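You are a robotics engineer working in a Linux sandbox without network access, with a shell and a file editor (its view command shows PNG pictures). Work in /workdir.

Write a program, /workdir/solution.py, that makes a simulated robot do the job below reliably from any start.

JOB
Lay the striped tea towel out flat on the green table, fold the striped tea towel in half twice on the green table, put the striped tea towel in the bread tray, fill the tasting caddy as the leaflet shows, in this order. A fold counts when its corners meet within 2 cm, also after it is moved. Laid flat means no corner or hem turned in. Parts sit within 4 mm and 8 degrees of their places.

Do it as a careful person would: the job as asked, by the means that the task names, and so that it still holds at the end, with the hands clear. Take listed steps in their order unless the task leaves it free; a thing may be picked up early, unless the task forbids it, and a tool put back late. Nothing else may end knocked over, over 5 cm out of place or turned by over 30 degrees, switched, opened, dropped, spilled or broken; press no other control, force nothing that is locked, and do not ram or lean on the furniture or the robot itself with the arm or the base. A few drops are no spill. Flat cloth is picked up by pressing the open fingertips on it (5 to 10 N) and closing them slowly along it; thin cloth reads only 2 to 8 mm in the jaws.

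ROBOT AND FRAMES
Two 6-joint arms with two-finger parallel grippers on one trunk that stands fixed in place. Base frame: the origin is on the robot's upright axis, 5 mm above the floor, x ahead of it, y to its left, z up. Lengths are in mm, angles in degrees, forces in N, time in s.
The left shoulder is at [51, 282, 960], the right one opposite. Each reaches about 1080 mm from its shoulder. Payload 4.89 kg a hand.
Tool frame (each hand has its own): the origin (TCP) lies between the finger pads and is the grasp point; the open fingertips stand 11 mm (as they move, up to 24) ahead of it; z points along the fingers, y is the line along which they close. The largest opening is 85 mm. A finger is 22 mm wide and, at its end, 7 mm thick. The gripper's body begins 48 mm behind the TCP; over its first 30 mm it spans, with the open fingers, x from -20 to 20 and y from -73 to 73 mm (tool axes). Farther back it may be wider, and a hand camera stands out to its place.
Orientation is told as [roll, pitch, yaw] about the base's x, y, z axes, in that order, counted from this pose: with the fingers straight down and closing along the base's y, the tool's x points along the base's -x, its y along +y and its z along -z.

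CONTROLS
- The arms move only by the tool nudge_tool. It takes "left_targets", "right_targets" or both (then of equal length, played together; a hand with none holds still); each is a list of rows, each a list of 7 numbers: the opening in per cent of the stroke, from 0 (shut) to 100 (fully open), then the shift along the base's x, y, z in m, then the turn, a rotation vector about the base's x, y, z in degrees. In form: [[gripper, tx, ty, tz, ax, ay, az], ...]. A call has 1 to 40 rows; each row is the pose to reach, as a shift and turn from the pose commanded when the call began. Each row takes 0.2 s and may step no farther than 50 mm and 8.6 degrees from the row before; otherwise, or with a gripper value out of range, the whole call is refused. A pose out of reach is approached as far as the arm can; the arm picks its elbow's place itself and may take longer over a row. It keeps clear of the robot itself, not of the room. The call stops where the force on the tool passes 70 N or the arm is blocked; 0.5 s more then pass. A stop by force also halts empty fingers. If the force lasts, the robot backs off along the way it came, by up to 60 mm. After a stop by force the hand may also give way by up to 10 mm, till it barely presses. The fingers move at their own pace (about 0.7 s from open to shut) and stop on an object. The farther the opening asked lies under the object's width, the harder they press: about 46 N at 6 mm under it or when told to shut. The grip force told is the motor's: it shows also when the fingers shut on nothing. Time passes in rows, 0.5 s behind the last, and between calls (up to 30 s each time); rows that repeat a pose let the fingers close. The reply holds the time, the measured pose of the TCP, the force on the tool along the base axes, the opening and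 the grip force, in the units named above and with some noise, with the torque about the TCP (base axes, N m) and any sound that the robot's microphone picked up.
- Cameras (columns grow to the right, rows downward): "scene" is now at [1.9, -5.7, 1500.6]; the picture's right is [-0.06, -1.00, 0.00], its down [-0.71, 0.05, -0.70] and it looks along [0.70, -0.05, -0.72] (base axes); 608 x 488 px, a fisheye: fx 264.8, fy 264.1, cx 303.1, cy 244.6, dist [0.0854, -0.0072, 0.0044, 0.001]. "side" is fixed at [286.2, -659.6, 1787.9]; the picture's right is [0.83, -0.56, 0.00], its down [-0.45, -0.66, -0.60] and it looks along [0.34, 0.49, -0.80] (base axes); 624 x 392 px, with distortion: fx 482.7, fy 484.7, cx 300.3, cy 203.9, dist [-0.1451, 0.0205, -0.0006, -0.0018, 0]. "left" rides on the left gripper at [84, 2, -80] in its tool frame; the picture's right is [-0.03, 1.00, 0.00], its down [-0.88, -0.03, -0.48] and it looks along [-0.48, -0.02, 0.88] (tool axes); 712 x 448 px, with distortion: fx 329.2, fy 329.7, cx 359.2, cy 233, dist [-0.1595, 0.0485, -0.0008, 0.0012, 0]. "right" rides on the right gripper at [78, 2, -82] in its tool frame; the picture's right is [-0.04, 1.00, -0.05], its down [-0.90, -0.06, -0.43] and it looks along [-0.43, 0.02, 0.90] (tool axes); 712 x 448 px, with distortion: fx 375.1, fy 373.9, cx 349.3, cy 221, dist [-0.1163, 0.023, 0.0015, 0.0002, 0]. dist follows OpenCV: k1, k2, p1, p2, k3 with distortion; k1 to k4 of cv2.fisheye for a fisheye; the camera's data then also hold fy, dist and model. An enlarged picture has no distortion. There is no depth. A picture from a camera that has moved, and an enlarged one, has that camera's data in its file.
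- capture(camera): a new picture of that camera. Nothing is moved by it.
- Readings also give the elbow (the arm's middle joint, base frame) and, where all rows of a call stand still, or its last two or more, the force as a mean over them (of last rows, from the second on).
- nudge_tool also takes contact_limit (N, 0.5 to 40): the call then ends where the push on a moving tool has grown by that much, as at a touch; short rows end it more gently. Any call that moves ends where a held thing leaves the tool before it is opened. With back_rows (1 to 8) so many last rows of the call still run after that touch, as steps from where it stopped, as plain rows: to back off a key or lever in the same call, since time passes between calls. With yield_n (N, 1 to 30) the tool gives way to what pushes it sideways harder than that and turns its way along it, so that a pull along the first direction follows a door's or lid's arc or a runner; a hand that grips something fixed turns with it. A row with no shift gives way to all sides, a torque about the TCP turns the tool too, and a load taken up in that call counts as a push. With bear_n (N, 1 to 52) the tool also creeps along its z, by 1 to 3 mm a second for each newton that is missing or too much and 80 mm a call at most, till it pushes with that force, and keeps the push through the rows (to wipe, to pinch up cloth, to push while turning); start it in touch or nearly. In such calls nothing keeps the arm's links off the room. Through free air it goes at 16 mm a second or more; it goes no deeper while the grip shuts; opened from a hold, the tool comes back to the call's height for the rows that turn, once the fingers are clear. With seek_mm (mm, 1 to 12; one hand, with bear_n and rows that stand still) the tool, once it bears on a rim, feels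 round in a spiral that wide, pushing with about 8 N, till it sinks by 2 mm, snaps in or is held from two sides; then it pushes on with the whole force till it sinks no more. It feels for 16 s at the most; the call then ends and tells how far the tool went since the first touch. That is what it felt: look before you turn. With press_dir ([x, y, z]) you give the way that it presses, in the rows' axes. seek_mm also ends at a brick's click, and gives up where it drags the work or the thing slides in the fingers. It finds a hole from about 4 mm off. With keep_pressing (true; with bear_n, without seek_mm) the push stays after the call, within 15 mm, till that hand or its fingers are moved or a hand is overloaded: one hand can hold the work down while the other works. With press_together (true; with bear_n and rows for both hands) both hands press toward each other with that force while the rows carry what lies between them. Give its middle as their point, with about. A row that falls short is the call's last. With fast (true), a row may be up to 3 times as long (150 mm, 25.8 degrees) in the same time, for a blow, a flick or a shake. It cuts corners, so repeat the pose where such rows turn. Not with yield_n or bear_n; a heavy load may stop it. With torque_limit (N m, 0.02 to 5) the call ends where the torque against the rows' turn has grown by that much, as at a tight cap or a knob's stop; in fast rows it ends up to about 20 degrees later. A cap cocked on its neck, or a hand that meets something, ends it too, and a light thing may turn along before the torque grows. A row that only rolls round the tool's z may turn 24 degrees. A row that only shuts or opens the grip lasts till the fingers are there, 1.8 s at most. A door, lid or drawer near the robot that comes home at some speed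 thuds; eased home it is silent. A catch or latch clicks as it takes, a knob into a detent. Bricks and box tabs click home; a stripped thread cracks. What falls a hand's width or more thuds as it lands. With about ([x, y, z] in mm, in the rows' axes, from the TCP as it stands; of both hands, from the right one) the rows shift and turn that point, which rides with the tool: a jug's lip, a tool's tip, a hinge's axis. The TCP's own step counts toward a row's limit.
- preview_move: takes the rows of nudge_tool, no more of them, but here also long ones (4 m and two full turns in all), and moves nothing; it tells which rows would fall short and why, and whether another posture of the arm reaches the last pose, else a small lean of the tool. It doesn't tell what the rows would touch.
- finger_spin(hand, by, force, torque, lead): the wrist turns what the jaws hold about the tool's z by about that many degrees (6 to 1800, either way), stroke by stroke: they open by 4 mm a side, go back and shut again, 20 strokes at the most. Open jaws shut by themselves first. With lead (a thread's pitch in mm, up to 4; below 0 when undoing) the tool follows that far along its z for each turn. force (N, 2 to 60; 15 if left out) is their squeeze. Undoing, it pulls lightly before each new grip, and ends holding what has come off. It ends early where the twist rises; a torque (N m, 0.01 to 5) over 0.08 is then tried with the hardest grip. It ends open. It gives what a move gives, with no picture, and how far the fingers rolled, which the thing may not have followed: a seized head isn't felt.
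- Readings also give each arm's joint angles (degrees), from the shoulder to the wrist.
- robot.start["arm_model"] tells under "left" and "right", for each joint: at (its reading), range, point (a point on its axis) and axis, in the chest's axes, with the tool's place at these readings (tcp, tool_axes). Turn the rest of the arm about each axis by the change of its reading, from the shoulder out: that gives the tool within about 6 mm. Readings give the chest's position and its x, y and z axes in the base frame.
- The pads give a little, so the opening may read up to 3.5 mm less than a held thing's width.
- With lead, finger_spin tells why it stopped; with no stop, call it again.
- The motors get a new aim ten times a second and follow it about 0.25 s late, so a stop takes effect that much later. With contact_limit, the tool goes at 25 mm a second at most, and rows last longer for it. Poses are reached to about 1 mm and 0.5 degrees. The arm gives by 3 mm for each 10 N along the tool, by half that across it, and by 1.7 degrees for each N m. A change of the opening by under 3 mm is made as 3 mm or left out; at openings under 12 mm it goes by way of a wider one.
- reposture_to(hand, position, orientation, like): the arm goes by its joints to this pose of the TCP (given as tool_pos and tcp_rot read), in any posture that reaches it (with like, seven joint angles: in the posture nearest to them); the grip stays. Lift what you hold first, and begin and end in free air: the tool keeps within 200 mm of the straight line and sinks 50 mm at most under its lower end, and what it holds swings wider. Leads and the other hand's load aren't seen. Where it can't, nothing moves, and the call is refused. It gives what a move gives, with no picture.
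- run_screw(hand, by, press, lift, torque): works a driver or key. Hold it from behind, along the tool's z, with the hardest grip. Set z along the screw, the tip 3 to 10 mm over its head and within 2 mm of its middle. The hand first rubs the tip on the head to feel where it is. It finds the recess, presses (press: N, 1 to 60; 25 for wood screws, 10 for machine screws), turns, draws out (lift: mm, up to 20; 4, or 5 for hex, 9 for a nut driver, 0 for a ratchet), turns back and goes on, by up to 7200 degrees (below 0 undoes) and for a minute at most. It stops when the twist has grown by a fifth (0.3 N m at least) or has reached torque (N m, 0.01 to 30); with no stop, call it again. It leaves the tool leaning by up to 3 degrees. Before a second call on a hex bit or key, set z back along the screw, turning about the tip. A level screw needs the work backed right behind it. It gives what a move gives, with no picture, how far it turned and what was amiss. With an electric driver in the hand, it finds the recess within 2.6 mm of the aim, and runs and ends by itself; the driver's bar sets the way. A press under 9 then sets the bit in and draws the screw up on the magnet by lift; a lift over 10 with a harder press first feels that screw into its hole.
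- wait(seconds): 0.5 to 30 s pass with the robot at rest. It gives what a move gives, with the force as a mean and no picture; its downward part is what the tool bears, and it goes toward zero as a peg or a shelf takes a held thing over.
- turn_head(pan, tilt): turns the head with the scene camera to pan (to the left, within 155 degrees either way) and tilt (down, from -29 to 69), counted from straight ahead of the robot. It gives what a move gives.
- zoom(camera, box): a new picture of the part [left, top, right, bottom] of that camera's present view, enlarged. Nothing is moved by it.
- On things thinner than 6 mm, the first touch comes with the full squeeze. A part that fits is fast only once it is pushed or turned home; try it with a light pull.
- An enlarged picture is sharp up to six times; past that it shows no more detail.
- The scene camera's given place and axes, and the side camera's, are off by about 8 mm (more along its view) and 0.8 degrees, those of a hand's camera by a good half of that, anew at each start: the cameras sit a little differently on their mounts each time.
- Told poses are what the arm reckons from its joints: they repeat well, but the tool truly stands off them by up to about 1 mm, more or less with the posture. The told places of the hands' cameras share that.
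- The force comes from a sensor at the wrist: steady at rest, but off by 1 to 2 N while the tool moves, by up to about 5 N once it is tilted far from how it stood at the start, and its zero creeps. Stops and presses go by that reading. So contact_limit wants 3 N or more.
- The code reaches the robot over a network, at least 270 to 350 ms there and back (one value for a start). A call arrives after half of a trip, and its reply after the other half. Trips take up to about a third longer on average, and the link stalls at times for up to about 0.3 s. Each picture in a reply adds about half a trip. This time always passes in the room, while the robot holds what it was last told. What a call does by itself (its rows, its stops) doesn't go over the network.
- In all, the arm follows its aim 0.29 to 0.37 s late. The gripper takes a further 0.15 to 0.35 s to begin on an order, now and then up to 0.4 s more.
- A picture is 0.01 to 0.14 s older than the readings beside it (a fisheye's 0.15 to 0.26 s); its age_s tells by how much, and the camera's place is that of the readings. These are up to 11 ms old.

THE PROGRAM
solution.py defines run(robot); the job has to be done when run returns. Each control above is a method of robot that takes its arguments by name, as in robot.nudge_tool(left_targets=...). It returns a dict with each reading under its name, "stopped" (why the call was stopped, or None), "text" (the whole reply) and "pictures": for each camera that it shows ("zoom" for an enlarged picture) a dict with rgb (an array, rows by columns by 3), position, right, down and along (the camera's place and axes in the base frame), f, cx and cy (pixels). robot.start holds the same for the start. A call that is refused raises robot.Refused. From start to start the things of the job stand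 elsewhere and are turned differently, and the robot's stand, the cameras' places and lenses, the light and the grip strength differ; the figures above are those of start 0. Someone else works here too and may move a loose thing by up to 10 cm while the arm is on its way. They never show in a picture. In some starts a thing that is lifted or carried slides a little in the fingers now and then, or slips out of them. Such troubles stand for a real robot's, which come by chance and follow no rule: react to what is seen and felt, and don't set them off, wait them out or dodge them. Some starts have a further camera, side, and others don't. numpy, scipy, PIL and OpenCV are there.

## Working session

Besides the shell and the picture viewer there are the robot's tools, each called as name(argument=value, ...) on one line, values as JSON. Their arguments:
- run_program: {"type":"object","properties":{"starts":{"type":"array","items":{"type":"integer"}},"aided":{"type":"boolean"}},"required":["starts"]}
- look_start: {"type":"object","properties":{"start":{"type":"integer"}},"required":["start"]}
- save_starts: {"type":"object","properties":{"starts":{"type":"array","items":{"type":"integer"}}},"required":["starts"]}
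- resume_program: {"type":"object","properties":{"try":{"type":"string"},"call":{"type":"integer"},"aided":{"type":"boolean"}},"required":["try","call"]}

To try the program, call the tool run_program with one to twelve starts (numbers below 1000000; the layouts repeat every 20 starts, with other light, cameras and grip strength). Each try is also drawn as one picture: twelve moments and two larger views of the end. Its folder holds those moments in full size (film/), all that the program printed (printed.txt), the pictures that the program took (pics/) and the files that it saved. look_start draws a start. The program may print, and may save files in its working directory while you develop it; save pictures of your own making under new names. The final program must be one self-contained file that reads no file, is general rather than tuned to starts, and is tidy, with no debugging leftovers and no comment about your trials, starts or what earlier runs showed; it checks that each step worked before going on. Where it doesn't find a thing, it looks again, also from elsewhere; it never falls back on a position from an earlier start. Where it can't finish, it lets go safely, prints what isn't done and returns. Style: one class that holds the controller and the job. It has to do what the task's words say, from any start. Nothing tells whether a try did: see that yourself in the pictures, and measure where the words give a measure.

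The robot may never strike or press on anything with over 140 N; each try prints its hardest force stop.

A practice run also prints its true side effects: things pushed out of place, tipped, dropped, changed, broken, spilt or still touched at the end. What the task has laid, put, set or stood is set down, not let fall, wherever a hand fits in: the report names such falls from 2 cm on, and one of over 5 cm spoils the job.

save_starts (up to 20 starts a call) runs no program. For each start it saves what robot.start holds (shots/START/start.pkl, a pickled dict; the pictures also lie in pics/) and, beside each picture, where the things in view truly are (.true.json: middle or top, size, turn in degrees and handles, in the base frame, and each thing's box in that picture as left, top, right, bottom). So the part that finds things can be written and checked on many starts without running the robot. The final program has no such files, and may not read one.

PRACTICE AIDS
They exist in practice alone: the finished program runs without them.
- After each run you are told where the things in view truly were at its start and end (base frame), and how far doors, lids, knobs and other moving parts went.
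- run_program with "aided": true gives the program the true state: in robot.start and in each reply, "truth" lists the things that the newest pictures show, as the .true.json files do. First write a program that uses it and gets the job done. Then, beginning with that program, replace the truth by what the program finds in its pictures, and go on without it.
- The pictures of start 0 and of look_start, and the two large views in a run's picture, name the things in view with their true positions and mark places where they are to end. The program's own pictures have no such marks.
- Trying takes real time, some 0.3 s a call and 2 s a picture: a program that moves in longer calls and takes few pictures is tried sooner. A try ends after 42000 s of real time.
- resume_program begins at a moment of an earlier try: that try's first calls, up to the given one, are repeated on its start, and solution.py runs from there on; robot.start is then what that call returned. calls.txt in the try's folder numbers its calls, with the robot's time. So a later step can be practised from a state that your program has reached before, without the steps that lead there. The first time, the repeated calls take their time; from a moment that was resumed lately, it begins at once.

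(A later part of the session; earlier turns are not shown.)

```bash
cd /workdir; cat src/q_cloth.py; cat src/d_towel.py
```

```text
    # ------------------------------------------------------------ handling cloth
    # A "hold" is the fingertips' x, y and height over the table, the yaw, and the lean as a plane vector.

    def waypoint(self, hold, opening):
        return self.fingertips(hold[:2], hold[2], attitude(hold[3], np.hypot(*hold[4:]), bearing(hold[4:])), opening)

    def hold(self, hand):
        """The hold that a hand has now."""
        position, axes = self.aim[hand]
        tip = position + tip_reach(self.opening[hand]) * axes[:, 2]
        height = position[2] - self.fingertips(tip, 0.0, axes, self.opening[hand])[0][2]
        lean = np.degrees(np.arccos(min(-axes[2, 2], 1.0))) * unit(axes[:2, 2])
        return np.array([*tip[:2], height, self.wrist_yaw(hand, position, axes), *lean])

    def ease(self, holds, before, ground):
        """Lean the hands, near to what the holds wish, so that they reach and keep off each other and the things."""
        def leant(leans):
            return {hand: np.r_[holds[hand][:4], lean] for hand, lean in zip(holds, leans.reshape(-1, 2))}

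        def faults(leans):
            poses = {hand: (*self.aim[hand], self.opening[hand]) for hand in HANDS}
            poses.update({hand: self.waypoint(hold, self.opening[hand]) for hand, hold in leant(leans).items()})
            balls = {hand: self.balls(hand, *poses[hand]) for hand in HANDS}
            short = [22 - ball_gap(*balls.values())]
            for hand in holds:
                bulk = balls[hand][balls[hand][:, 3] > 20]
                short += [2 * (14 - self.slack(hand, *poses[hand][:2])),
                          10 - (bulk[:, 2] - bulk[:, 3] - self.floor - ground[self.cell_of(bulk)]).min()]
            return np.r_[np.maximum(short, 0), 0.15 * (leans - wish), 0.15 * (leans - start)]

        wish, start = (np.concatenate([source[hand][4:] for hand in holds]) for source in (holds, before))
        return leant(optimize.least_squares(faults, start + 0.1, xtol=1e-3, ftol=1e-3, max_nfev=25).x)

    def lead(self, tracks, **options):
        """Lead the fingertips through equally many holds, over what is in their way; tell whether they got there."""
        ground = cv2.dilate(self.relief(self.parts), disc(30 / CELL))
        ground[self.on_table(self.cells)[..., 0] < -45] = -500
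        lowest = 1.25 * cv2.dilate(self.relief(self.parts), disc(18 / CELL))
        last = eased = {hand: self.hold(hand) for hand in tracks}
        paths = {hand: [] for hand in tracks}
        for holds in zip(*tracks.values()):
            change = {hand: np.asarray(hold) - last[hand] for hand, hold in zip(tracks, holds)}
            count = 1 + int(max(max(np.linalg.norm(c[:3]) / 80, abs(c[3]) / 15) for c in change.values()))
            for left in range(count, 0, -1):
                clear = {}
                for hand in tracks:
                    step = change[hand] / count
                    last = {**last, hand: last[hand] + step}
                    near = last[hand][:2] + np.linspace(-1, left > 1, 17)[:, None] * step[:2]
                    clear[hand] = np.r_[last[hand][:2], max(last[hand][2], *lowest[self.cell_of(near)]), last[hand][3:]]
                eased = self.ease(clear, eased, ground)
                for hand in tracks:
                    paths[hand].append(self.waypoint(eased[hand], self.opening[hand]))
        return self.move(paths, **options) and self.arrived({hand: path[-1] for hand, path in paths.items()})

    def pinch_choices(self, hand, place, yaw, strict, room):
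        """The holds in which a hand can pinch at a place, as (cost, hold, balls), the best first."""
        choices = []
        for spin, lean in itertools.product(range(-180, 180, 15), (0, 12, -12, 22, -22, 30, -30, -38)):
            pose = self.fingertips(place, 2.0, attitude(yaw + spin, lean, yaw + spin), PINCH)
            turned = self.wrist_yaw(hand, *pose[:2])
            if self.slack(hand, pose[0] + 50 * UP, pose[1]) > 8 and abs(turned - self.straight(hand, *pose[:2])) < 155:
                balls = self.balls(hand, *pose)
                free = self.clearance(room, balls)
                if free > 2:
                    cost = strict * abs(wrap(spin, 180)) + 0.05 * abs(spin) + 0.7 * abs(lean) + 3 * max(12 - free, 0)
                    choices.append((cost, np.array([*place, 0.0, turned, *lean * heading(turned)]), balls))
        return sorted(choices, key=lambda choice: choice[0])

    def plan_pinch(self, spots, hands=HANDS, strict=0.3):
        """Hands and holds, in the order of one or two (place, yaw) spots, for pinching there; or None."""
        room, plans = self.room_map(self.relief(self.parts)), []
        for order in itertools.permutations(hands, len(spots)):
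            crossed = -sum(SIDE[hand] * self.on_table(place)[1] for hand, (place, _) in zip(order, spots))
            if crossed > 60 and len(spots) > 1:
                continue
            choices = [self.pinch_choices(hand, *spot, strict, room) for hand, spot in zip(order, spots)]
            if len(spots) == 1:
                other = OTHER[order[0]]
                pose = (*self.aim[other], 0.0) if self.has_cloth(other) else self.rest(other)
                choices.append([(0.0, None, self.balls(other, *pose))])
            for pick in sorted(itertools.product(*choices), key=lambda p: p[0][0] + p[1][0]):
                if ball_gap(pick[0][2], pick[1][2]) > 16:
                    plans.append((pick[0][0] + pick[1][0] + 0.2 * crossed,
                                  {hand: choice[1] for hand, choice in zip(order, pick)}))
                    break
        return min(plans, key=lambda plan: plan[0], default=(0, None))[1]

    def has_cloth(self, hand):
        return self.opening[hand] == 0 and self.gap(hand) > 0.45

    def pinch(self, holds, opening):
        """From above, press the open fingertips on the cloth and close them slowly; tell whether all have hold of it."""
        paths = {hand: [self.waypoint(raised(hold, height), opening) for height in (50, 13)]
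                 for hand, hold in holds.items()}
        self.move(paths, speed=120)
        if not self.arrived({hand: path[-1] for hand, path in paths.items()}):
            return False
        openings = [opening] * 7 + [*np.arange(opening, 14, -7.5), 0.0, 0.0]
        self.play({hand: [(*self.aim[hand], width) for width in openings] for hand in holds}, **PRESS)
        return all(self.has_cloth(hand) for hand in holds)

    def let_go(self, hands, opening=PINCH):
        """Open the fingers and draw them out of the cloth."""
        holds = {hand: self.hold(hand) for hand in hands}
        self.move({hand: [self.waypoint(hold, opening)] for hand, hold in holds.items()}, settle=2)
        self.lead({hand: [hold + [*-share * hold[4:], height, 0, 0, 0] for share, height in ((0.8, 14), (1, 90))]
                   for hand, hold in holds.items()}, speed=80)

    def hover(self, holds):
        """Bring open hands over their holds; a hand with nothing to do rests."""
        goals = {hand: self.rest(hand) for hand in HANDS if not self.has_cloth(hand)}
        for hand, hold in holds.items():
            goals[hand] = self.waypoint(hold + [-10, 35 * SIDE[hand], 125, 0, 0, 0], PINCH)
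        self.travel(goals, settle=1)

    def holders(self):
        return [hand for hand in HANDS if self.has_cloth(hand)]

    def take_overhang(self, lefts, facing=None):
        """Grip cloth that stands over the table's near edge by its faces, which leaves no crease."""
        def lower_tip(hand, depth, height, opening):
            axes = attitude(self.ahead + self.facing[hand], EDGE_LEAN, self.ahead)
            upward = axes[:, 1] * np.sign(axes[2, 1])
            tip = at(self.spot(depth, lefts[hand]), self.floor + height)
            return tip + opening / 2 * upward - tip_reach(opening) * axes[:, 2], axes, opening

        def through(*stages, **options):
            return self.move({hand: [lower_tip(hand, *stage) for stage in stages] for hand in lefts}, **options)

        self.facing.update({hand: facing or -SIDE[hand] * 90 for hand in lefts})
        if not self.travel({hand: lower_tip(hand, -45, 40, 76.0) for hand in lefts}):
            return False
        through((-45, -36, 76.0), (-16, -36, 76.0), speed=120)
        through((-4, -36, 76.0), speed=25, contact_limit=4)
        through((-4, 4, 76.0), speed=60)
        through(*[(-3, 9, opening) for opening in (66.0, 56.0, 46.0, 36.0, 26.0, 16.0, 0.0)], settle=2)
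        return all(self.has_cloth(hand) for hand in lefts)

    def carry_line(self, holds, *stages, **options):
        """Lead hands as one through stages of (middle, height, turn from the holds, lean); tell whether all hold on."""
        middle = np.mean([hold[:2] for hold in holds.values()], axis=0)
        self.lead({hand: [np.array([*placed(hold[:2] - middle, place, spin), height, hold[3] + spin, *lean])
                          for place, height, spin, lean in stages] for hand, hold in holds.items()}, **options)
        return len(self.holders()) == len(holds)

    def poise(self, strokes, openings, spin=0.0):
        """Bring the fingertips just over the starts of strokes, leant to reach their ends; tell if they got there."""
        starts, ends = ({hand: np.array([*strokes[hand][k], height, self.hold(hand)[3] + turned, 0, 0]) for hand in HANDS}
                        for k, height, turned in ((0, 13, -spin / 2), (-1, 50, spin / 2)))
        self.move({hand: [(None, None, openings.get(hand, 0.0))] for hand in HANDS})
        for hand, end in self.ease(ends, ends, np.zeros(self.top.shape)).items():
            starts[hand][4:] = 1.15 * end[4:]
        return self.lead({hand: [raised(hold, 50), hold] for hand, hold in starts.items()}, speed=180)

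    def lift_off(self):
        self.move({hand: [(self.aim[hand][0] + 40 * UP, None, None), (self.aim[hand][0] + 60 * UP, None, 14.0)]
                   for hand in HANDS}, speed=120)

    def rub(self, strokes, spin=0.0):
        """Press both hands' shut fingers on the cloth and draw it along strokes of equally many points.

        From the strokes' second point on, the hands turn by spin.
        """
        if self.poise(strokes, {}, spin):
            legs = np.linalg.norm(np.diff(list(strokes.values()), axis=1), axis=-1).max(axis=0)
            rows = {}
            for hand, stroke in strokes.items():
                steps = np.zeros((len(stroke), 6))
                steps[:, :2], steps[1:, 3] = stroke - stroke[0], np.linspace(0, spin, len(legs))
                parts = [np.linspace(*steps[k:k + 2], 3 + int(leg / max(6, legs.sum() / (35 - 3 * len(legs)))))
                         for k, leg in enumerate(legs)]
                rows[hand] = [self.waypoint(self.hold(hand) + step, 0.0) for step in np.vstack([steps[[0] * 5], *parts])]
            self.play(rows, **PRESS)
        self.lift_off()

    def sweep(self, corner, hem, side):
        """Hold the towel down with one hand, and with the other stroke open a corner that is turned up."""
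        hand, holder = HANDS if hem @ heading(self.ahead + 90) < 0 else HANDS[::-1]
        inward = unit(hem + side)
        if self.poise({hand: [corner + 75 * inward], holder: [corner + 190 * hem + 70 * side]}, {holder: 24.0}):
            self.move({holder: [(None, None, None)]}, settle=7, keep_pressing=True, **PRESS)
            self.lead({hand: [np.r_[corner + way * inward, 5, self.hold(hand)[3:]] for way in (75, -10)]}, speed=40)
        self.lift_off()

    def slide(self, hand, start, goal, spin, opening=85.0):
        """Press open fingertips on the towel at a hold, and slide and turn it; a hand that holds it goes along."""
        if not self.travel({hand: self.waypoint(raised(start, 16), opening)}):
            return False
        for _ in range(3):
            self.move({hand: [(None, None, None)]}, settle=6, **PRESS)
            if self.force(hand)[2] > 6.5:
                break
        shift = goal - start[:2]
        paths = {other: [(self.aim[other][0] + at(shift, 0.0), None, None)] for other in self.holders()}
        end = self.hold(hand) + [*shift, -len(paths), spin, 0, 0]
        self.move({**paths, hand: [self.waypoint(end, opening)]}, speed=50, **({} if paths else PRESS))
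        self.move({hand: [(self.aim[hand][0] + 60 * UP, None, None)]}, speed=120)
        return True

    def slide_towel(self, middle, direction, goal, spin):
        """Slide and turn the towel with the left hand's fingertips, set in a line along a direction."""
        outward = self.outward("left", middle)
        yaw = wrap(direction + 90 + spin / 2 - outward, 180) + outward - spin / 2
        self.retire("right")
        self.slide("left", np.array([*middle, 0, yaw, 0, 0]), goal, spin)


# ---------------------------------------------------------------- the towel in pictures

TOWEL_LENGTH, TOWEL_WIDTH = 415.0, 285.0
TOWEL_SHAPE = 1.405  # length by width of its outline, at any size
STRIPE_PITCH, STRIPE_WIDTH = 47.5, 13.0
NAP = 5.0         # height of the cloth's face over the table
PINCH = 40.0      # opening from which the fingers gather cloth
HIGH = 450.0      # height at which the towel hangs free from two hands
WIDEST = 405.0    # span that leaves a diagonal just slack
OVERHANG = 26.0   # how far a hem is slid over the table's edge to be gripped
TIP_OVERHANGS = (35.0, 45.0, 65.0, 85.0)  # the same for a corner, at first and after each miss
EDGE_LEAN = 48.0  # lean of the hand that grips it there
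PACKET_GRIP = 0.35  # the folded towel is carried off its middle, or its loose corners would flop over
PRESS = {"bear_n": 10, "press_dir": [0, 0, -1]}


def tips(mask):
    """The convex points of an outline in a 1 mm map, as (point, bearing into the cloth, angle)."""
    line = ndimage.gaussian_filter1d(outline(mask), 1.5, axis=0, mode="wrap")
    back, on = (np.roll(line, shift, axis=0) - line for shift in (20, -20))
    first, second = (np.degrees(np.arctan2(v[:, 1], v[:, 0])) for v in (back, on))
    angle = (second - first) % 360
    peaks = np.flatnonzero((angle == ndimage.minimum_filter1d(angle, 25, mode="wrap")) & (angle < 168))
    return [(line[k], first[k] + angle[k] / 2, angle[k]) for k in peaks]


def match_corner(cloth, red, point, inward):
    """How well a tip looks like a true corner, with stripes along one hem, and the bearing of its short hem."""
    along, over = np.meshgrid(np.arange(-10.0, 38, 4), np.arange(-11.0, 58, 2))
    inside = (along > 0) & (over > 0)
    nearness = np.exp(-np.hypot(along, over) / 45)
    apexes = point + grid((-4, -4), (5, 5), 2).reshape(-1, 2)
    matches = []
    for red_hem, side, swing in itertools.product((True, False), (1, -1), range(-24, 25, 6)):
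        stripe = inside & ((over if red_hem else -over) % STRIPE_PITCH < STRIPE_WIDTH)
        long, short = inward + swing - side * 45, inward + swing + side * 45
        spots = apexes[:, None] + (along[..., None] * heading(long) + over[..., None] * heading(short)).reshape(-1, 2)
        has_cloth, has_red = (cv2.remap(image, spots.astype(np.float32), None, cv2.INTER_LINEAR) for image in (cloth, red))
        likeness = 1.0
        for region, seen in ((along < 0, 1 - has_cloth), (over < 0, 1 - has_cloth), (stripe, has_red),
                             (inside & ~stripe, has_cloth * (1 - has_red))):
            weights = (region * nearness).ravel()
            likeness = likeness * (seen @ weights) / weights.sum()
        matches.append((float(likeness.max()), short))
    return max(matches)


def quadrangle(mask):
    """The corners of the four straight lines that an outline follows best."""
    line = outline(mask)
    corners = cv2.boxPoints(cv2.minAreaRect(line)).astype(float)
    for _ in range(2):
        sides = []
        for a, b in zip(corners, np.roll(corners, -1, axis=0)):
            along, off = placed(line - a, 0.0, -bearing(b - a)).T
            near = line[(abs(along / dist(a, b) - 0.5) < 0.45) & (abs(off) < 40)]
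            sides.append(cv2.fitLine(near if len(near) > 5 else np.float32([a, b]), cv2.DIST_L1, 0, 0.01, 0.001)[:, 0])
        normals = [np.array([across(side[:2]) for side in pair]) for pair in zip(np.roll(sides, 1, axis=0), sides)]
        corners = np.array([np.linalg.lstsq(n, [n[0] @ a[2:], n[1] @ b[2:]], rcond=None)[0]
                            for n, a, b in zip(normals, np.roll(sides, 1, axis=0), sides)], float)
    return np.clip(corners, 0, len(mask))


def hem_point(towel, inside, direction):
    """Where a straight way from a point inside leaves the cloth."""
    line, cloth = along_line(towel, "mask", inside, inside + 300 * direction)
    return line[np.argmax(cloth < 0.5)]


def skew(corners):
    """By how much a quadrangle is out of square; below 0 where the diagonal from corner 1 to 3 is the shorter."""
    a, b, c, d = corners
    return wrap(bearing(c + d - a - b) + 90 - bearing(a + d - b - c), 180)


def read_tips(mask, red, low):
    """The tips of the towel's outline, each with the bearings of the cloth behind it and of its short hem."""
    cloth, found = np.argwhere(mask)[:, ::-1], []
    for point, inward, angle in tips(mask):
        likeness, short = match_corner(mask.astype(np.float32), red, point, inward)
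        behind = cloth[np.linalg.norm(cloth - point, axis=1) < 55].mean(axis=0)
        found.append({"point": low + point, "inward": bearing(behind - point), "angle": angle,
                      "likeness": likeness, "short": short})
    return found


def stripe_hull(mask, red, depth):
    """The cloth before the table's edge, which is told from the floor by its stripes only."""
    stripes = ndimage.binary_propagation(red & mask & (depth < 30), mask=red & (depth < 30))
    hull = np.zeros(mask.shape, np.uint8)
    if (stripes & (depth < 0)).any():
        cv2.fillConvexPoly(hull, cv2.convexHull(np.int32(np.argwhere(stripes)[:, ::-1])), 1)
    return (hull > 0) & (depth < 5)


def cloth_points(towel, margin=0):
    """The points of the table that the towel covers, so far inside its outline."""
    return towel["low"] + np.argwhere(shrink(towel["mask"], margin))[:, ::-1]


def along_line(towel, layer, start, end):
    """The points of a line, and what one of the towel's maps holds there."""
    line = np.linspace(start, end, int(dist(start, end)) + 2)
    return line, cv2.remap(towel[layer].astype(np.float32), np.float32([line - towel["low"]]), None, cv2.INTER_LINEAR)[0]


def side_lengths(corners):
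    """The lengths of a quadrangle's left and right side, and of its near and far side."""
    a, b, c, d = corners
    return np.array([[dist(a, d), dist(b, c)], [dist(a, b), dist(d, c)]])


def with_hems(corners):
    """A quadrangle's corners, each with the directions of its short and its long hem."""
    return [(corner, unit(corners[k ^ 1] - corner), unit(corners[3 - k] - corner)) for k, corner in enumerate(corners)]
```

```bash
cd /workdir; cat src/r_towel.py
```

```text
    # ------------------------------------------------------------ making room

    def lane(self):
        """How far to the left the caddy ends, and the tray begins and ends."""
        left = self.on_table(self.cells)[..., 1]
        return left[self.under_caddy()].max(), left[self.covers(*self.tray)].min(), left[self.covers(*self.tray)].max()

    def plan_bed(self):
        """Choose the strip of table between tray and caddy on which the towel is to lie: its middle and depth."""
        caddy, tray, _ = self.lane()
        self.bed = max((tray + caddy) / 2, caddy + TOWEL_WIDTH / 2 + np.clip(tray - caddy - TOWEL_WIDTH - 30, 30, 90))
        depth, left = np.moveaxis(self.on_table(self.cells), -1, 0)
        strip = (abs(left - self.bed) < TOWEL_WIDTH / 2 + 5) & (depth > 100)
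        self.bed_depth = depth[strip & ((self.leaflet > 0) | ~self.top)].min()

    def shift_tray(self):
        """Where the bed is too narrow, draw the tray a little to the left by its rim; tell whether that was done."""
        caddy, tray, end = self.lane()
        shift = min(TOWEL_WIDTH + 80 - (tray - caddy), self.breadth / 2 + 5 - end, self.tray_leeway)
        if shift < 10:
            return False
        middle, angle, *sides = self.tray
        way, axes = heading(self.ahead + 90), attitude(self.ahead)
        rim = middle + way / np.max(2 * abs(placed(way, 0.0, -angle)) / sides)
        self.swing("left", self.fingertips(rim - 55 * way, 130, axes, 0.0), settle=1)
        if not self.things_moved([self.look("left")]):
            self.tray_leeway -= shift
            if self.move({"left": [self.fingertips(rim - 55 * way, height, axes, 0.0) for height in (45, 16)]}):
                self.move({"left": [self.fingertips(rim + (shift - back) * way, 16, axes, 0.0) for back in (24, 24, 34)]},
                          speed=50)
        return True

    def clear_bed(self, towel):
        """Set aside the parts that stand where the towel is to be spread; tell whether there were any."""
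        heap = np.zeros(self.top.shape)
        heap[self.cell_of(cloth_points(towel, 12))] = 45
        left = self.on_table(self.cells)[..., 1]
        usable = (shrink(self.top, 36 / CELL) & (left < self.bed)
                  & (np.linalg.norm(self.cells - self.arm["right"]["base"][:2], axis=-1) < 900))
        moved = False
        if self.stand_up(heap):
            return True
        for part in sorted(self.parts, key=lambda p: abs(self.on_table(p["place"])[1] - self.bed)):
            aside = abs(left - self.bed) - TOWEL_WIDTH / 2 - (95 if part["kind"] == "pot" else 70)
            room = self.room_map(np.maximum(self.relief(self.others(part)), heap))[0]
            merit = np.where(usable & (room > 34), np.minimum(room, 48) - 0.01 * room + np.minimum(aside, 15), -1e3)
            goal = np.unravel_index(merit.argmax(), merit.shape)
            now = aside[self.cell_of(part["place"])]
            if now < 0 and merit[goal] > -500 and aside[goal] > now + 14:
                moved = True
                if not self.carry_part(part, self.cells[goal], extra=heap):
                    break
        return moved

    def make_room(self):
        """Move aside what leaves the towel too little room, and look at the things again after that."""
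        for _ in range(6):
            self.plan_bed()
            if not (self.shift_tray() or self.clear_bed(self.read_towel(self.bed_views()))):
                return
            self.see_things()

    # ------------------------------------------------------------ seeing the towel

    def bed_views(self, depth=210.0):
        """Look down on the bed from both its sides."""
        middle = self.spot(depth, self.bed)
        self.travel({hand: (*self.vantage(hand, middle, self.ahead - SIDE[hand] * 90, 390, 0, 26)[:2], 14.0)
                     for hand in HANDS}, settle=2)
        return [self.look(hand) for hand in HANDS]

    def read_towel(self, views):
        """The towel as 1 mm maps of its cloth, its stripes and their parallax, and the tips of its outline."""
        low = self.spot(240, self.bed) - 330
        points = grid(low, low + 659.5)
        bare, covered = self.bare_cells(views, points, NAP)
        free = (self.top & ~grow(self.relief(self.parts) > 0, 1))[self.cell_of(points)]
        images, seen = zip(*(sample(view, at(points, self.floor + NAP)) for view in views))
        reds = [is_red(shades(image) - view["table"]) for image, view in zip(images, views)]
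        red = np.average(reds, axis=0, weights=np.array(seen) + 1e-3)
        pieces = blobs(grow(shrink(covered & ~bare & free, 3), 3), 3000)
        mask = max(pieces, key=lambda piece: red[piece].sum(), default=red < 0)
        mask = ndimage.binary_fill_holes(mask | stripe_hull(mask, red > 0.6, self.on_table(points)[..., 0]))
        red = (red * mask).astype(np.float32)
        return {"low": low, "mask": mask, "red": red, "parallax": (reds[0] ^ reds[-1]) & mask, "views": views,
                "tips": read_tips(mask, red, low) if pieces else []}

    def see_towel(self, depth=210.0):
        """Look at the towel with both hands, and make room again if things have been moved."""
        views = self.bed_views(depth)
        if self.things_moved(views):
            self.see_things()
            self.make_room()
            views = self.bed_views(depth)
        for elsewhere in (100.0, 320.0, None):
            towel = self.read_towel(views)
            if towel["red"].sum() > 1000:
                return towel
            if elsewhere is None:
                raise Trouble("the towel was not found")
            views = self.bed_views(elsewhere)

    def corners_of(self, towel):
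        """The corners of the towel's outline: near left, near right, far right, far left."""
        corners = towel["low"] + quadrangle(towel["mask"])
        return np.array(sorted(corners, key=lambda p: (bearing(p - corners.mean(axis=0)) - self.ahead - 90) % 360))

    def spread_corners(self, towel):
        """The spread towel's corners; those that droop over the table's edge are put where they would lie flat."""
        corners = self.corners_of(towel)
        lengths, widths = side_lengths(corners)
        length = max(*lengths, TOWEL_SHAPE * widths.mean())
        corners[:2] = [far + length * unit(near - far) if self.on_table(near)[0] < 2 else near
                       for near, far in zip(corners, corners[[3, 2]])]
        return corners

    # ------------------------------------------------------------ laying the towel flat

    def abreast(self, hand, depth, height, span, lean=(0.0, 0.0)):
        """The hold of one of two hands that are side by side over the bed; they lean ahead and toward each other."""
        return np.array([*self.spot(depth, self.bed + SIDE[hand] * span / 2), height, self.ahead + self.facing[hand],
                         *placed([lean[0], -SIDE[hand] * lean[1]], 0.0, self.ahead)])

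    def draw(self, *stages, **options):
        """Lead the hands that hold the cloth through stages, as abreast takes them; tell whether they kept it."""
        hands = self.holders()
        if hands:
            self.lead({hand: [self.abreast(hand, *stage) for stage in stages] for hand in hands}, **options)
        return bool(hands) and self.holders() == hands

    def lift_abreast(self, keeper):
        """Lift the towel and bring the hands side by side; the one that kept its hold turns along with the cloth."""
        self.facing[keeper] = SIDE[keeper] * 100
        tracks = {hand: [raised(self.hold(hand), max(120 - self.hold(hand)[2], 0))] for hand in HANDS}
        middle, line = (tracks["left"][0] + tracks["right"][0])[:2] / 2, (tracks["left"][0] - tracks["right"][0])[:2]
        for share, hand in itertools.product(np.linspace(0.25, 1, 4), HANDS):
            span = min(np.linalg.norm(line), WIDEST) - 25
            hold = tracks[hand][0] + share * (self.abreast(hand, 70, HIGH, span, (0, 40)) - tracks[hand][0])
            hold[:2] = (middle + share * (self.spot(70, self.bed) - middle)
                        + SIDE[hand] * span / 2 * heading(bearing(line) + share * wrap(self.ahead + 90 - bearing(line))))
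            tracks[hand].append(hold)
        self.lead(tracks, speed=180, settle=2)

    def stretch(self):
        """Draw the hands apart until the cloth is taut, though not along a whole diagonal; tell their distance."""
        if len(self.holders()) < 2 or not self.draw((70, HIGH, WIDEST, (0, 40)), speed=15, contact_limit=3.5):
            return 0.0
        self.debug("taut", dist(*(self.hold(hand)[:2] for hand in HANDS)) - 8, [self.gap(hand) for hand in HANDS])
        return dist(*(self.hold(hand)[:2] for hand in HANDS)) - 8

    def pull_over_edge(self, span, depth, height):
        """Let the towel hang before the table and draw it on over the edge, which smooths it, up to a depth."""
        return (self.draw(*[(*stage, span, (0, 40)) for stage in ((70, HIGH), (-70, HIGH - 30), (-60, 150))], speed=160)
                and self.draw((30, 110, min(span, 370), (0, 35)), (depth - 30, 70, min(span, 330), (0, 30)),
                              (depth, height, min(span, 300), (0, 25)), speed=120))

    def trail(self, hand):
        """Let the towel hang from one hand and lower it away from the robot, so that its lowest corner trails."""
        hold, self.facing[hand] = self.hold(hand), -SIDE[hand] * 90
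        self.retire(OTHER[hand])
        self.lead({hand: [np.r_[self.spot(77, self.on_table(hold)[1]), raised(hold, 200)[2:]]]}, speed=150)
        return (self.draw((100, 520, 0), (20, 520, -70), speed=160, settle=4) and self.debug("hang") is None
                and self.draw((340, 170, 240, (0, 25)), speed=120))

    def lay_out(self, left, right):
        """Take the near hem by its faces, turn the towel over and draw it on over the table's edge.

        The edge scrapes open the corners that are turned under.
        """
        along, width = unit(left - right), dist(left, right)
        self.rub({hand: [corner - 65 * across(along) - SIDE[hand] * 45 * along,
                         self.spot(65 - OVERHANG + 2, self.bed + SIDE[hand] * (width / 2 - 45))]
                  for hand, corner in zip(HANDS, (left, right))})
        self.debug("over")
        span = max(width - 80, 190)
        up, down = ([(depth, height, span, (lean, 0)) for depth, height, lean in stages] for stages in (
            [(60, 70, 45), (130, 290, 25), (70, HIGH, 0)],
            [(-70, HIGH - 30, 0), (-50, 90, 0), (40, 45, -16), (290, 35, -35), (300, 8, -35)]))
        if not self.take_overhang({hand: self.bed + SIDE[hand] * span / 2 for hand in HANDS}):
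            self.let_go(HANDS)
        elif self.draw(*up, speed=130, settle=3) and self.debug("hang") is None and self.draw(*down, speed=130, settle=1):
            self.let_go(HANDS, 22.0)
        self.put_down()

    def haul_in(self, towel):
        """Draw the towel by its far end onto the table if it hangs over the edge; tell how it lies then."""
        depth, left = self.on_table(cloth_points(towel)).T
        far = np.percentile(depth, 99)
        shift = min(min(self.bed_depth - 6, TOWEL_LENGTH + 20) - far, 140)
        row = left[abs(depth - far + 70) < 10]
        if depth.min() > 3 or shift < 12 or len(row) < 20 * 170:
            return towel
        self.rub({hand: [self.spot(far - 70 + way, row.mean() + SIDE[hand] * 72) for way in (0, shift)] for hand in HANDS})
        return self.see_towel()

    def near_hem(self, towel):
        """The left and the right corner of a short hem that lies open toward the robot, or None."""
        depth = self.on_table(grid(towel["low"], towel["low"] + 659.5))[..., 0]
        end = towel["mask"] & (depth < depth[towel["mask"]].min(initial=999) + 150)
        if end.sum() < 20000:
            return None
        left, right = self.corners_of({**towel, "mask": blobs(end)[0]})[:2]
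        along, inward = unit(right - left), across(unit(right - left))
        outside, inside = (along_line(towel, "mask", left + way * inward, right + way * inward)[1].mean()
                           for way in (-14, 14))
        red = along_line(towel, "red", left + 30 * inward - 8 * along, right + 30 * inward + 8 * along)[1]
        stripes = ndimage.label(ndimage.uniform_filter1d(red, 5) > 0.3)[1]
        self.debug("hem?", dist(left, right), inward @ heading(self.ahead), outside, inside, stripes)
        is_open = (0.8 < dist(left, right) / TOWEL_WIDTH < 1.15 and inward @ heading(self.ahead) > 0.8
                   and outside < 0.08 and inside > 0.75 and 5 <= stripes <= 7)
        return (left, right) if is_open else None

    def tip_slide(self, hand, tip, overhang):
        """The slide that brings a tip over the table's edge, and where along that; None if the hand has no room."""
        spot = tip["point"] + (overhang + 19) * heading(tip["inward"])
        spin = np.clip(wrap(self.ahead - tip["inward"]), -50, 50)
        left = np.clip(self.on_table(spot)[1], self.bed - 110, self.bed + 110)
        goal = self.spot(-overhang, left) + (overhang + 19) * heading(tip["inward"] + spin)
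        other, room = self.balls(OTHER[hand], *self.aim[OTHER[hand]], 0.0), self.room_map(self.relief(self.parts))
        for lean in (0, 8, 16, 24, 32):
            start = np.array([*spot, 0, self.ahead - SIDE[hand] * 90 - spin, *lean * heading(self.outward(hand, spot))])
            poses = [self.waypoint(start + [0, 0, up, turned, 0, 0], 24.0) for up in (2, 130) for turned in (0, spin)]
            if (self.slack(hand, *poses[0][:2]) > 8 and self.clearance(room, self.balls(hand, *poses[0])) > 2
                    and (not self.holders() or min(ball_gap(self.balls(hand, *pose), other) for pose in poses) > 12)):
                return (start, goal, spin, 24.0), left
        return None

    def take_tip(self, choices):
        """Grip, at the table's edge, the first tip of some (hand, tip) that its hand can get at; tell that hand.

        The hand's camera is put on the side of the short hem, so that the wrist can follow that hem later.
        """
        for hand, tip in choices:
            plan = self.tip_slide(hand, tip, TIP_OVERHANGS[self.misses % len(TIP_OVERHANGS)])
            if plan:
                if not self.holders():
                    self.retire(OTHER[hand])
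                facing = np.copysign(90, wrap(tip["inward"] - tip["short"]))
                taken = self.slide(hand, *plan[0]) and self.take_overhang({hand: plan[1]}, facing)
                self.misses = 0 if taken else self.misses + 1
                return hand if taken else None
        return None

    def fetch_corner(self, hand, beside):
        """Let the free hand try for the clearest corner, by choice the one beside the held one.

        Tell whether there is a need for that: there is none where a whole hem lies open.
        """
        held = self.hold(OTHER[hand])[:2]

        def merit(tip):
            if not beside:
                return tip["likeness"] - self.on_table(tip["point"])[0] / 250
            return (tip["likeness"] + 0.2 * unit(held - tip["point"]) @ heading(tip["short"])
                    - min(abs(dist(held, tip["point"]) - 245), 90) / 600)

        for _ in TIP_OVERHANGS:
            over = self.vantage(hand, self.spot(110, self.bed + SIDE[hand] * 30), self.ahead, 390, 0, 10)
            self.travel({hand: (*over[:2], 24.0)}, settle=2)
            towel = self.read_towel([self.look(hand)])
            if self.near_hem(towel):
                return False
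            tips = [tip for tip in sorted(towel["tips"], key=merit, reverse=True)
                    if (held - tip["point"]) @ heading(self.ahead) > 100 and abs(wrap(tip["inward"] - self.ahead)) < 75]
            misses = self.misses
            if not self.holders() or self.take_tip([(hand, tip) for tip in tips]) or self.misses == misses:
                break
        return True

    def put_down(self):
        """Lower whatever cloth is held onto the bed and let it go."""
        holds = {hand: self.hold(hand) for hand in self.holders()}
        if any(hold[2] > 100 or self.on_table(hold)[0] < 0 for hold in holds.values()):
            for hand in set(HANDS) - set(holds):
                self.retire(hand)
            span = min(dist(*(self.hold(hand)[:2] for hand in HANDS)), 200) * (len(holds) - 1)
            self.draw((80, HIGH, span), (300, 20, span), speed=150)
        elif any(hold[2] > 25 for hold in holds.values()):
            self.lead({hand: [raised(hold, 15 - hold[2])] for hand, hold in holds.items()}, speed=100)
        if holds:
            self.let_go(holds)

    def unfurl(self, towel):
        """Work from any tip to the corners of a short hem, and lay the towel down with the other one in front.

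        Hung from one hand, the towel's lowest point is a corner. Spread between two hands, further
        corners hang free. The hand with the fewer layers in it keeps its hold.
        """
        tips = sorted(towel["tips"], key=lambda tip: abs(wrap(tip["inward"] - self.ahead)) / 150 - tip["likeness"])
        keeper = self.take_tip([(HANDS[int(self.on_table(tip["point"])[1] < self.bed)], tip) for tip in tips])
        drawn_on = False
        for _ in range(7):
            if not (keeper and self.has_cloth(keeper) and (drawn_on or self.trail(keeper))
                    and self.fetch_corner(OTHER[keeper], drawn_on) and (drawn_on or len(self.holders()) == 2)):
                break
            drawn_on = len(self.holders()) == 2
            if drawn_on:
                self.lift_abreast(keeper)
                span = self.stretch()
                wide = span > TOWEL_WIDTH + 15
                depth, height = (300, 60) if wide else (min(self.bed_depth - 35, TOWEL_LENGTH - 10), 15)
                if not span or not self.pull_over_edge(span, depth, height):
                    break
                if self.gap(OTHER[keeper]) < self.gap(keeper) + 0.6:
                    keeper = OTHER[keeper]
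                if wide:
                    self.lead({OTHER[keeper]: [self.abreast(OTHER[keeper], 320, 20, 160, (0, 25))]}, speed=100)
                self.let_go([OTHER[keeper]])
        self.put_down()

    def square(self, towel):
        """Centre the spread towel on the bed and tug it along its shorter diagonal until it is smooth and square."""
        for attempt in range(4):
            corners = self.spread_corners(towel)
            off, middle, length = skew(corners), corners.mean(axis=0), side_lengths(corners)[0].max()
            if attempt and abs(off) < 0.8 and self.on_table(corners)[:, 0].max() < self.bed_depth - 3:
                break
            goal = self.spot(min(length / 2 + 20, self.bed_depth - length / 2 - 12), self.bed)
            spin = wrap(self.ahead - bearing(corners[2:].mean(axis=0) - middle) + off / 2)
            ends = corners[[3, 1] if off < 0 else [0, 2]] - middle
            stretch = min((5 if attempt else 12) + 4 * abs(off), 32)
            self.rub({hand: [middle + end - 70 * unit(end),
                             *(placed(end + (way - 70) * unit(end), goal, spin) for way in (0, stretch / 2))]
                      for hand, end in zip(HANDS, ends)})
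            towel = self.see_towel()
        return towel

    def is_spread(self, towel, leeway):
        """Whether the towel lies lengthways, smooth and with all of its size."""
        lengths, widths = side_lengths(self.corners_of(towel))
        bump = cv2.blur(towel["parallax"].astype(np.float32), (15, 95)).max()
        self.debug("spread?", lengths, widths, skew(self.corners_of(towel)), bump, leeway)
        return (min(lengths) > (1 - 0.07 * leeway) * TOWEL_LENGTH and min(widths) > (1 - 0.08 * leeway) * TOWEL_WIDTH
                and abs(sum(lengths) / sum(widths) - TOWEL_SHAPE) < 0.075 * leeway and bump < 0.45 * leeway)

    def curl(self, towel, corner, hem, side):
        """How high the long hem stands next to a corner, by its shift between the two hands' views."""
        strip = grid((-30, 0), (30, 40)) @ [-hem, side] + corner
        free = (self.top & ~grow(self.relief(self.parts) > 0, 1))[self.cell_of(strip)]
        reaches, valid = [], True
        for view in towel["views"]:
            bare, covered = self.bare_cells([view], strip, NAP)
            reaches.append(np.argmin(free & covered & ~bare, axis=1))
            valid = valid & (reaches[-1] > 5) & bare[np.arange(len(bare)), reaches[-1]]
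        return np.percentile(np.ptp(reaches, axis=0)[valid], 88) if valid.sum() > 3 else 0.0

    def corner_fault(self, towel, corner, hem, side):
        """How far a corner is cut off by a flap or curled up, as 1 where that begins to matter.

        The far right corner has to lie flattest: it ends on top of the folded towel, with no weight on it.
        """
        missing = np.linalg.norm(cloth_points(towel) - corner, axis=1).min()
        angle = min((tip["angle"] for tip in towel["tips"] if dist(tip["point"], corner) < 40), default=180)
        on_top = (hem + side) @ heading(self.ahead + 135) > 1
        self.debug("corner", missing, angle, self.curl(towel, corner, hem, side))
        return max((missing + 0.4 * (angle - 95)) / 20, self.curl(towel, corner, hem, side) / (11.5 if on_top else 18.5))

    def open_corners(self, towel, corners):
        """Stroke those of some (corner, hem, side) outward that do not lie flat; tell how the towel lies then."""
        faulty = [corner for corner in corners if self.corner_fault(towel, *corner) > 1]
        for corner in faulty:
            self.sweep(*corner)
        return self.see_towel() if faulty else towel

    def tug_side(self, towel):
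        """Draw the pleats out of a long hem that is shorter than the other; tell how the towel lies then."""
        corners = self.spread_corners(towel)
        lengths = side_lengths(corners)[0]
        if np.ptp(lengths) < 9:
            return towel
        ends = [with_hems(corners)[k] for k in ((3, 0), (1, 2))[lengths.argmin()]]
        self.rub({hand: [corner + 35 * hem + (55 - way) * side for way in (0, min(np.ptp(lengths) / 2 + 3, 14))]
                  for hand, (corner, hem, side) in zip(HANDS, ends)})
        return self.see_towel()

    def lay_flat(self, folded):
        """Spread the towel on the bed and tell how it lies. Curled corners lie flattest with the curl downward."""
        turns, vain = 0, 2 * folded
        for _ in range(20):
            towel = self.draw_clear(self.haul_in(self.see_towel()))
            if self.is_spread(towel, 1.6):
                squared = self.square(towel)
                towel = self.tug_side(self.open_corners(squared, with_hems(self.corners_of(squared))))
                if towel is not squared:
                    towel = self.square(towel)
                leeway, vain = 1 + 0.1 * max(turns - 2, 0), 0
                faults = [self.corner_fault(towel, *corner) for corner in with_hems(self.corners_of(towel))]
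                whole = turns > 0 or towel["mask"].sum() > 0.96 * TOWEL_LENGTH ** 2 / TOWEL_SHAPE
                if whole and self.is_spread(towel, leeway) and max(faults) < leeway:
                    return towel
                turns += 1
            elif self.near_hem(towel):
                left, right = self.near_hem(towel)
                corners = np.array([left, right, right + across(right - left), left + across(right - left)])
                towel = self.open_corners(towel, with_hems(corners)[:2])
            hem = self.near_hem(towel)
            if hem and vain < 2:
                self.lay_out(*hem)
                vain += 1
            else:
                self.unfurl(towel)
                vain = 0
        raise Trouble("the towel does not lie flat")

    def debug(self, *a):
        pass

    def draw_clear(self, towel):
        """Slide the spread towel to the bed's middle if it touches the caddy or a part; tell how it lies then."""
        points = cloth_points(towel)
        things = grow((self.relief(self.parts, tray=False) > 0) & (self.leaflet == 0), 3)
        if not things[self.cell_of(points)].any() or not self.near_hem(towel):
            return towel
        depth, left = self.on_table(points.mean(axis=0))
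        self.slide_towel(self.spot(depth, left + 70), self.ahead, self.spot(depth, max(self.bed, left + 20) + 70), 0)
        return self.see_towel()
```

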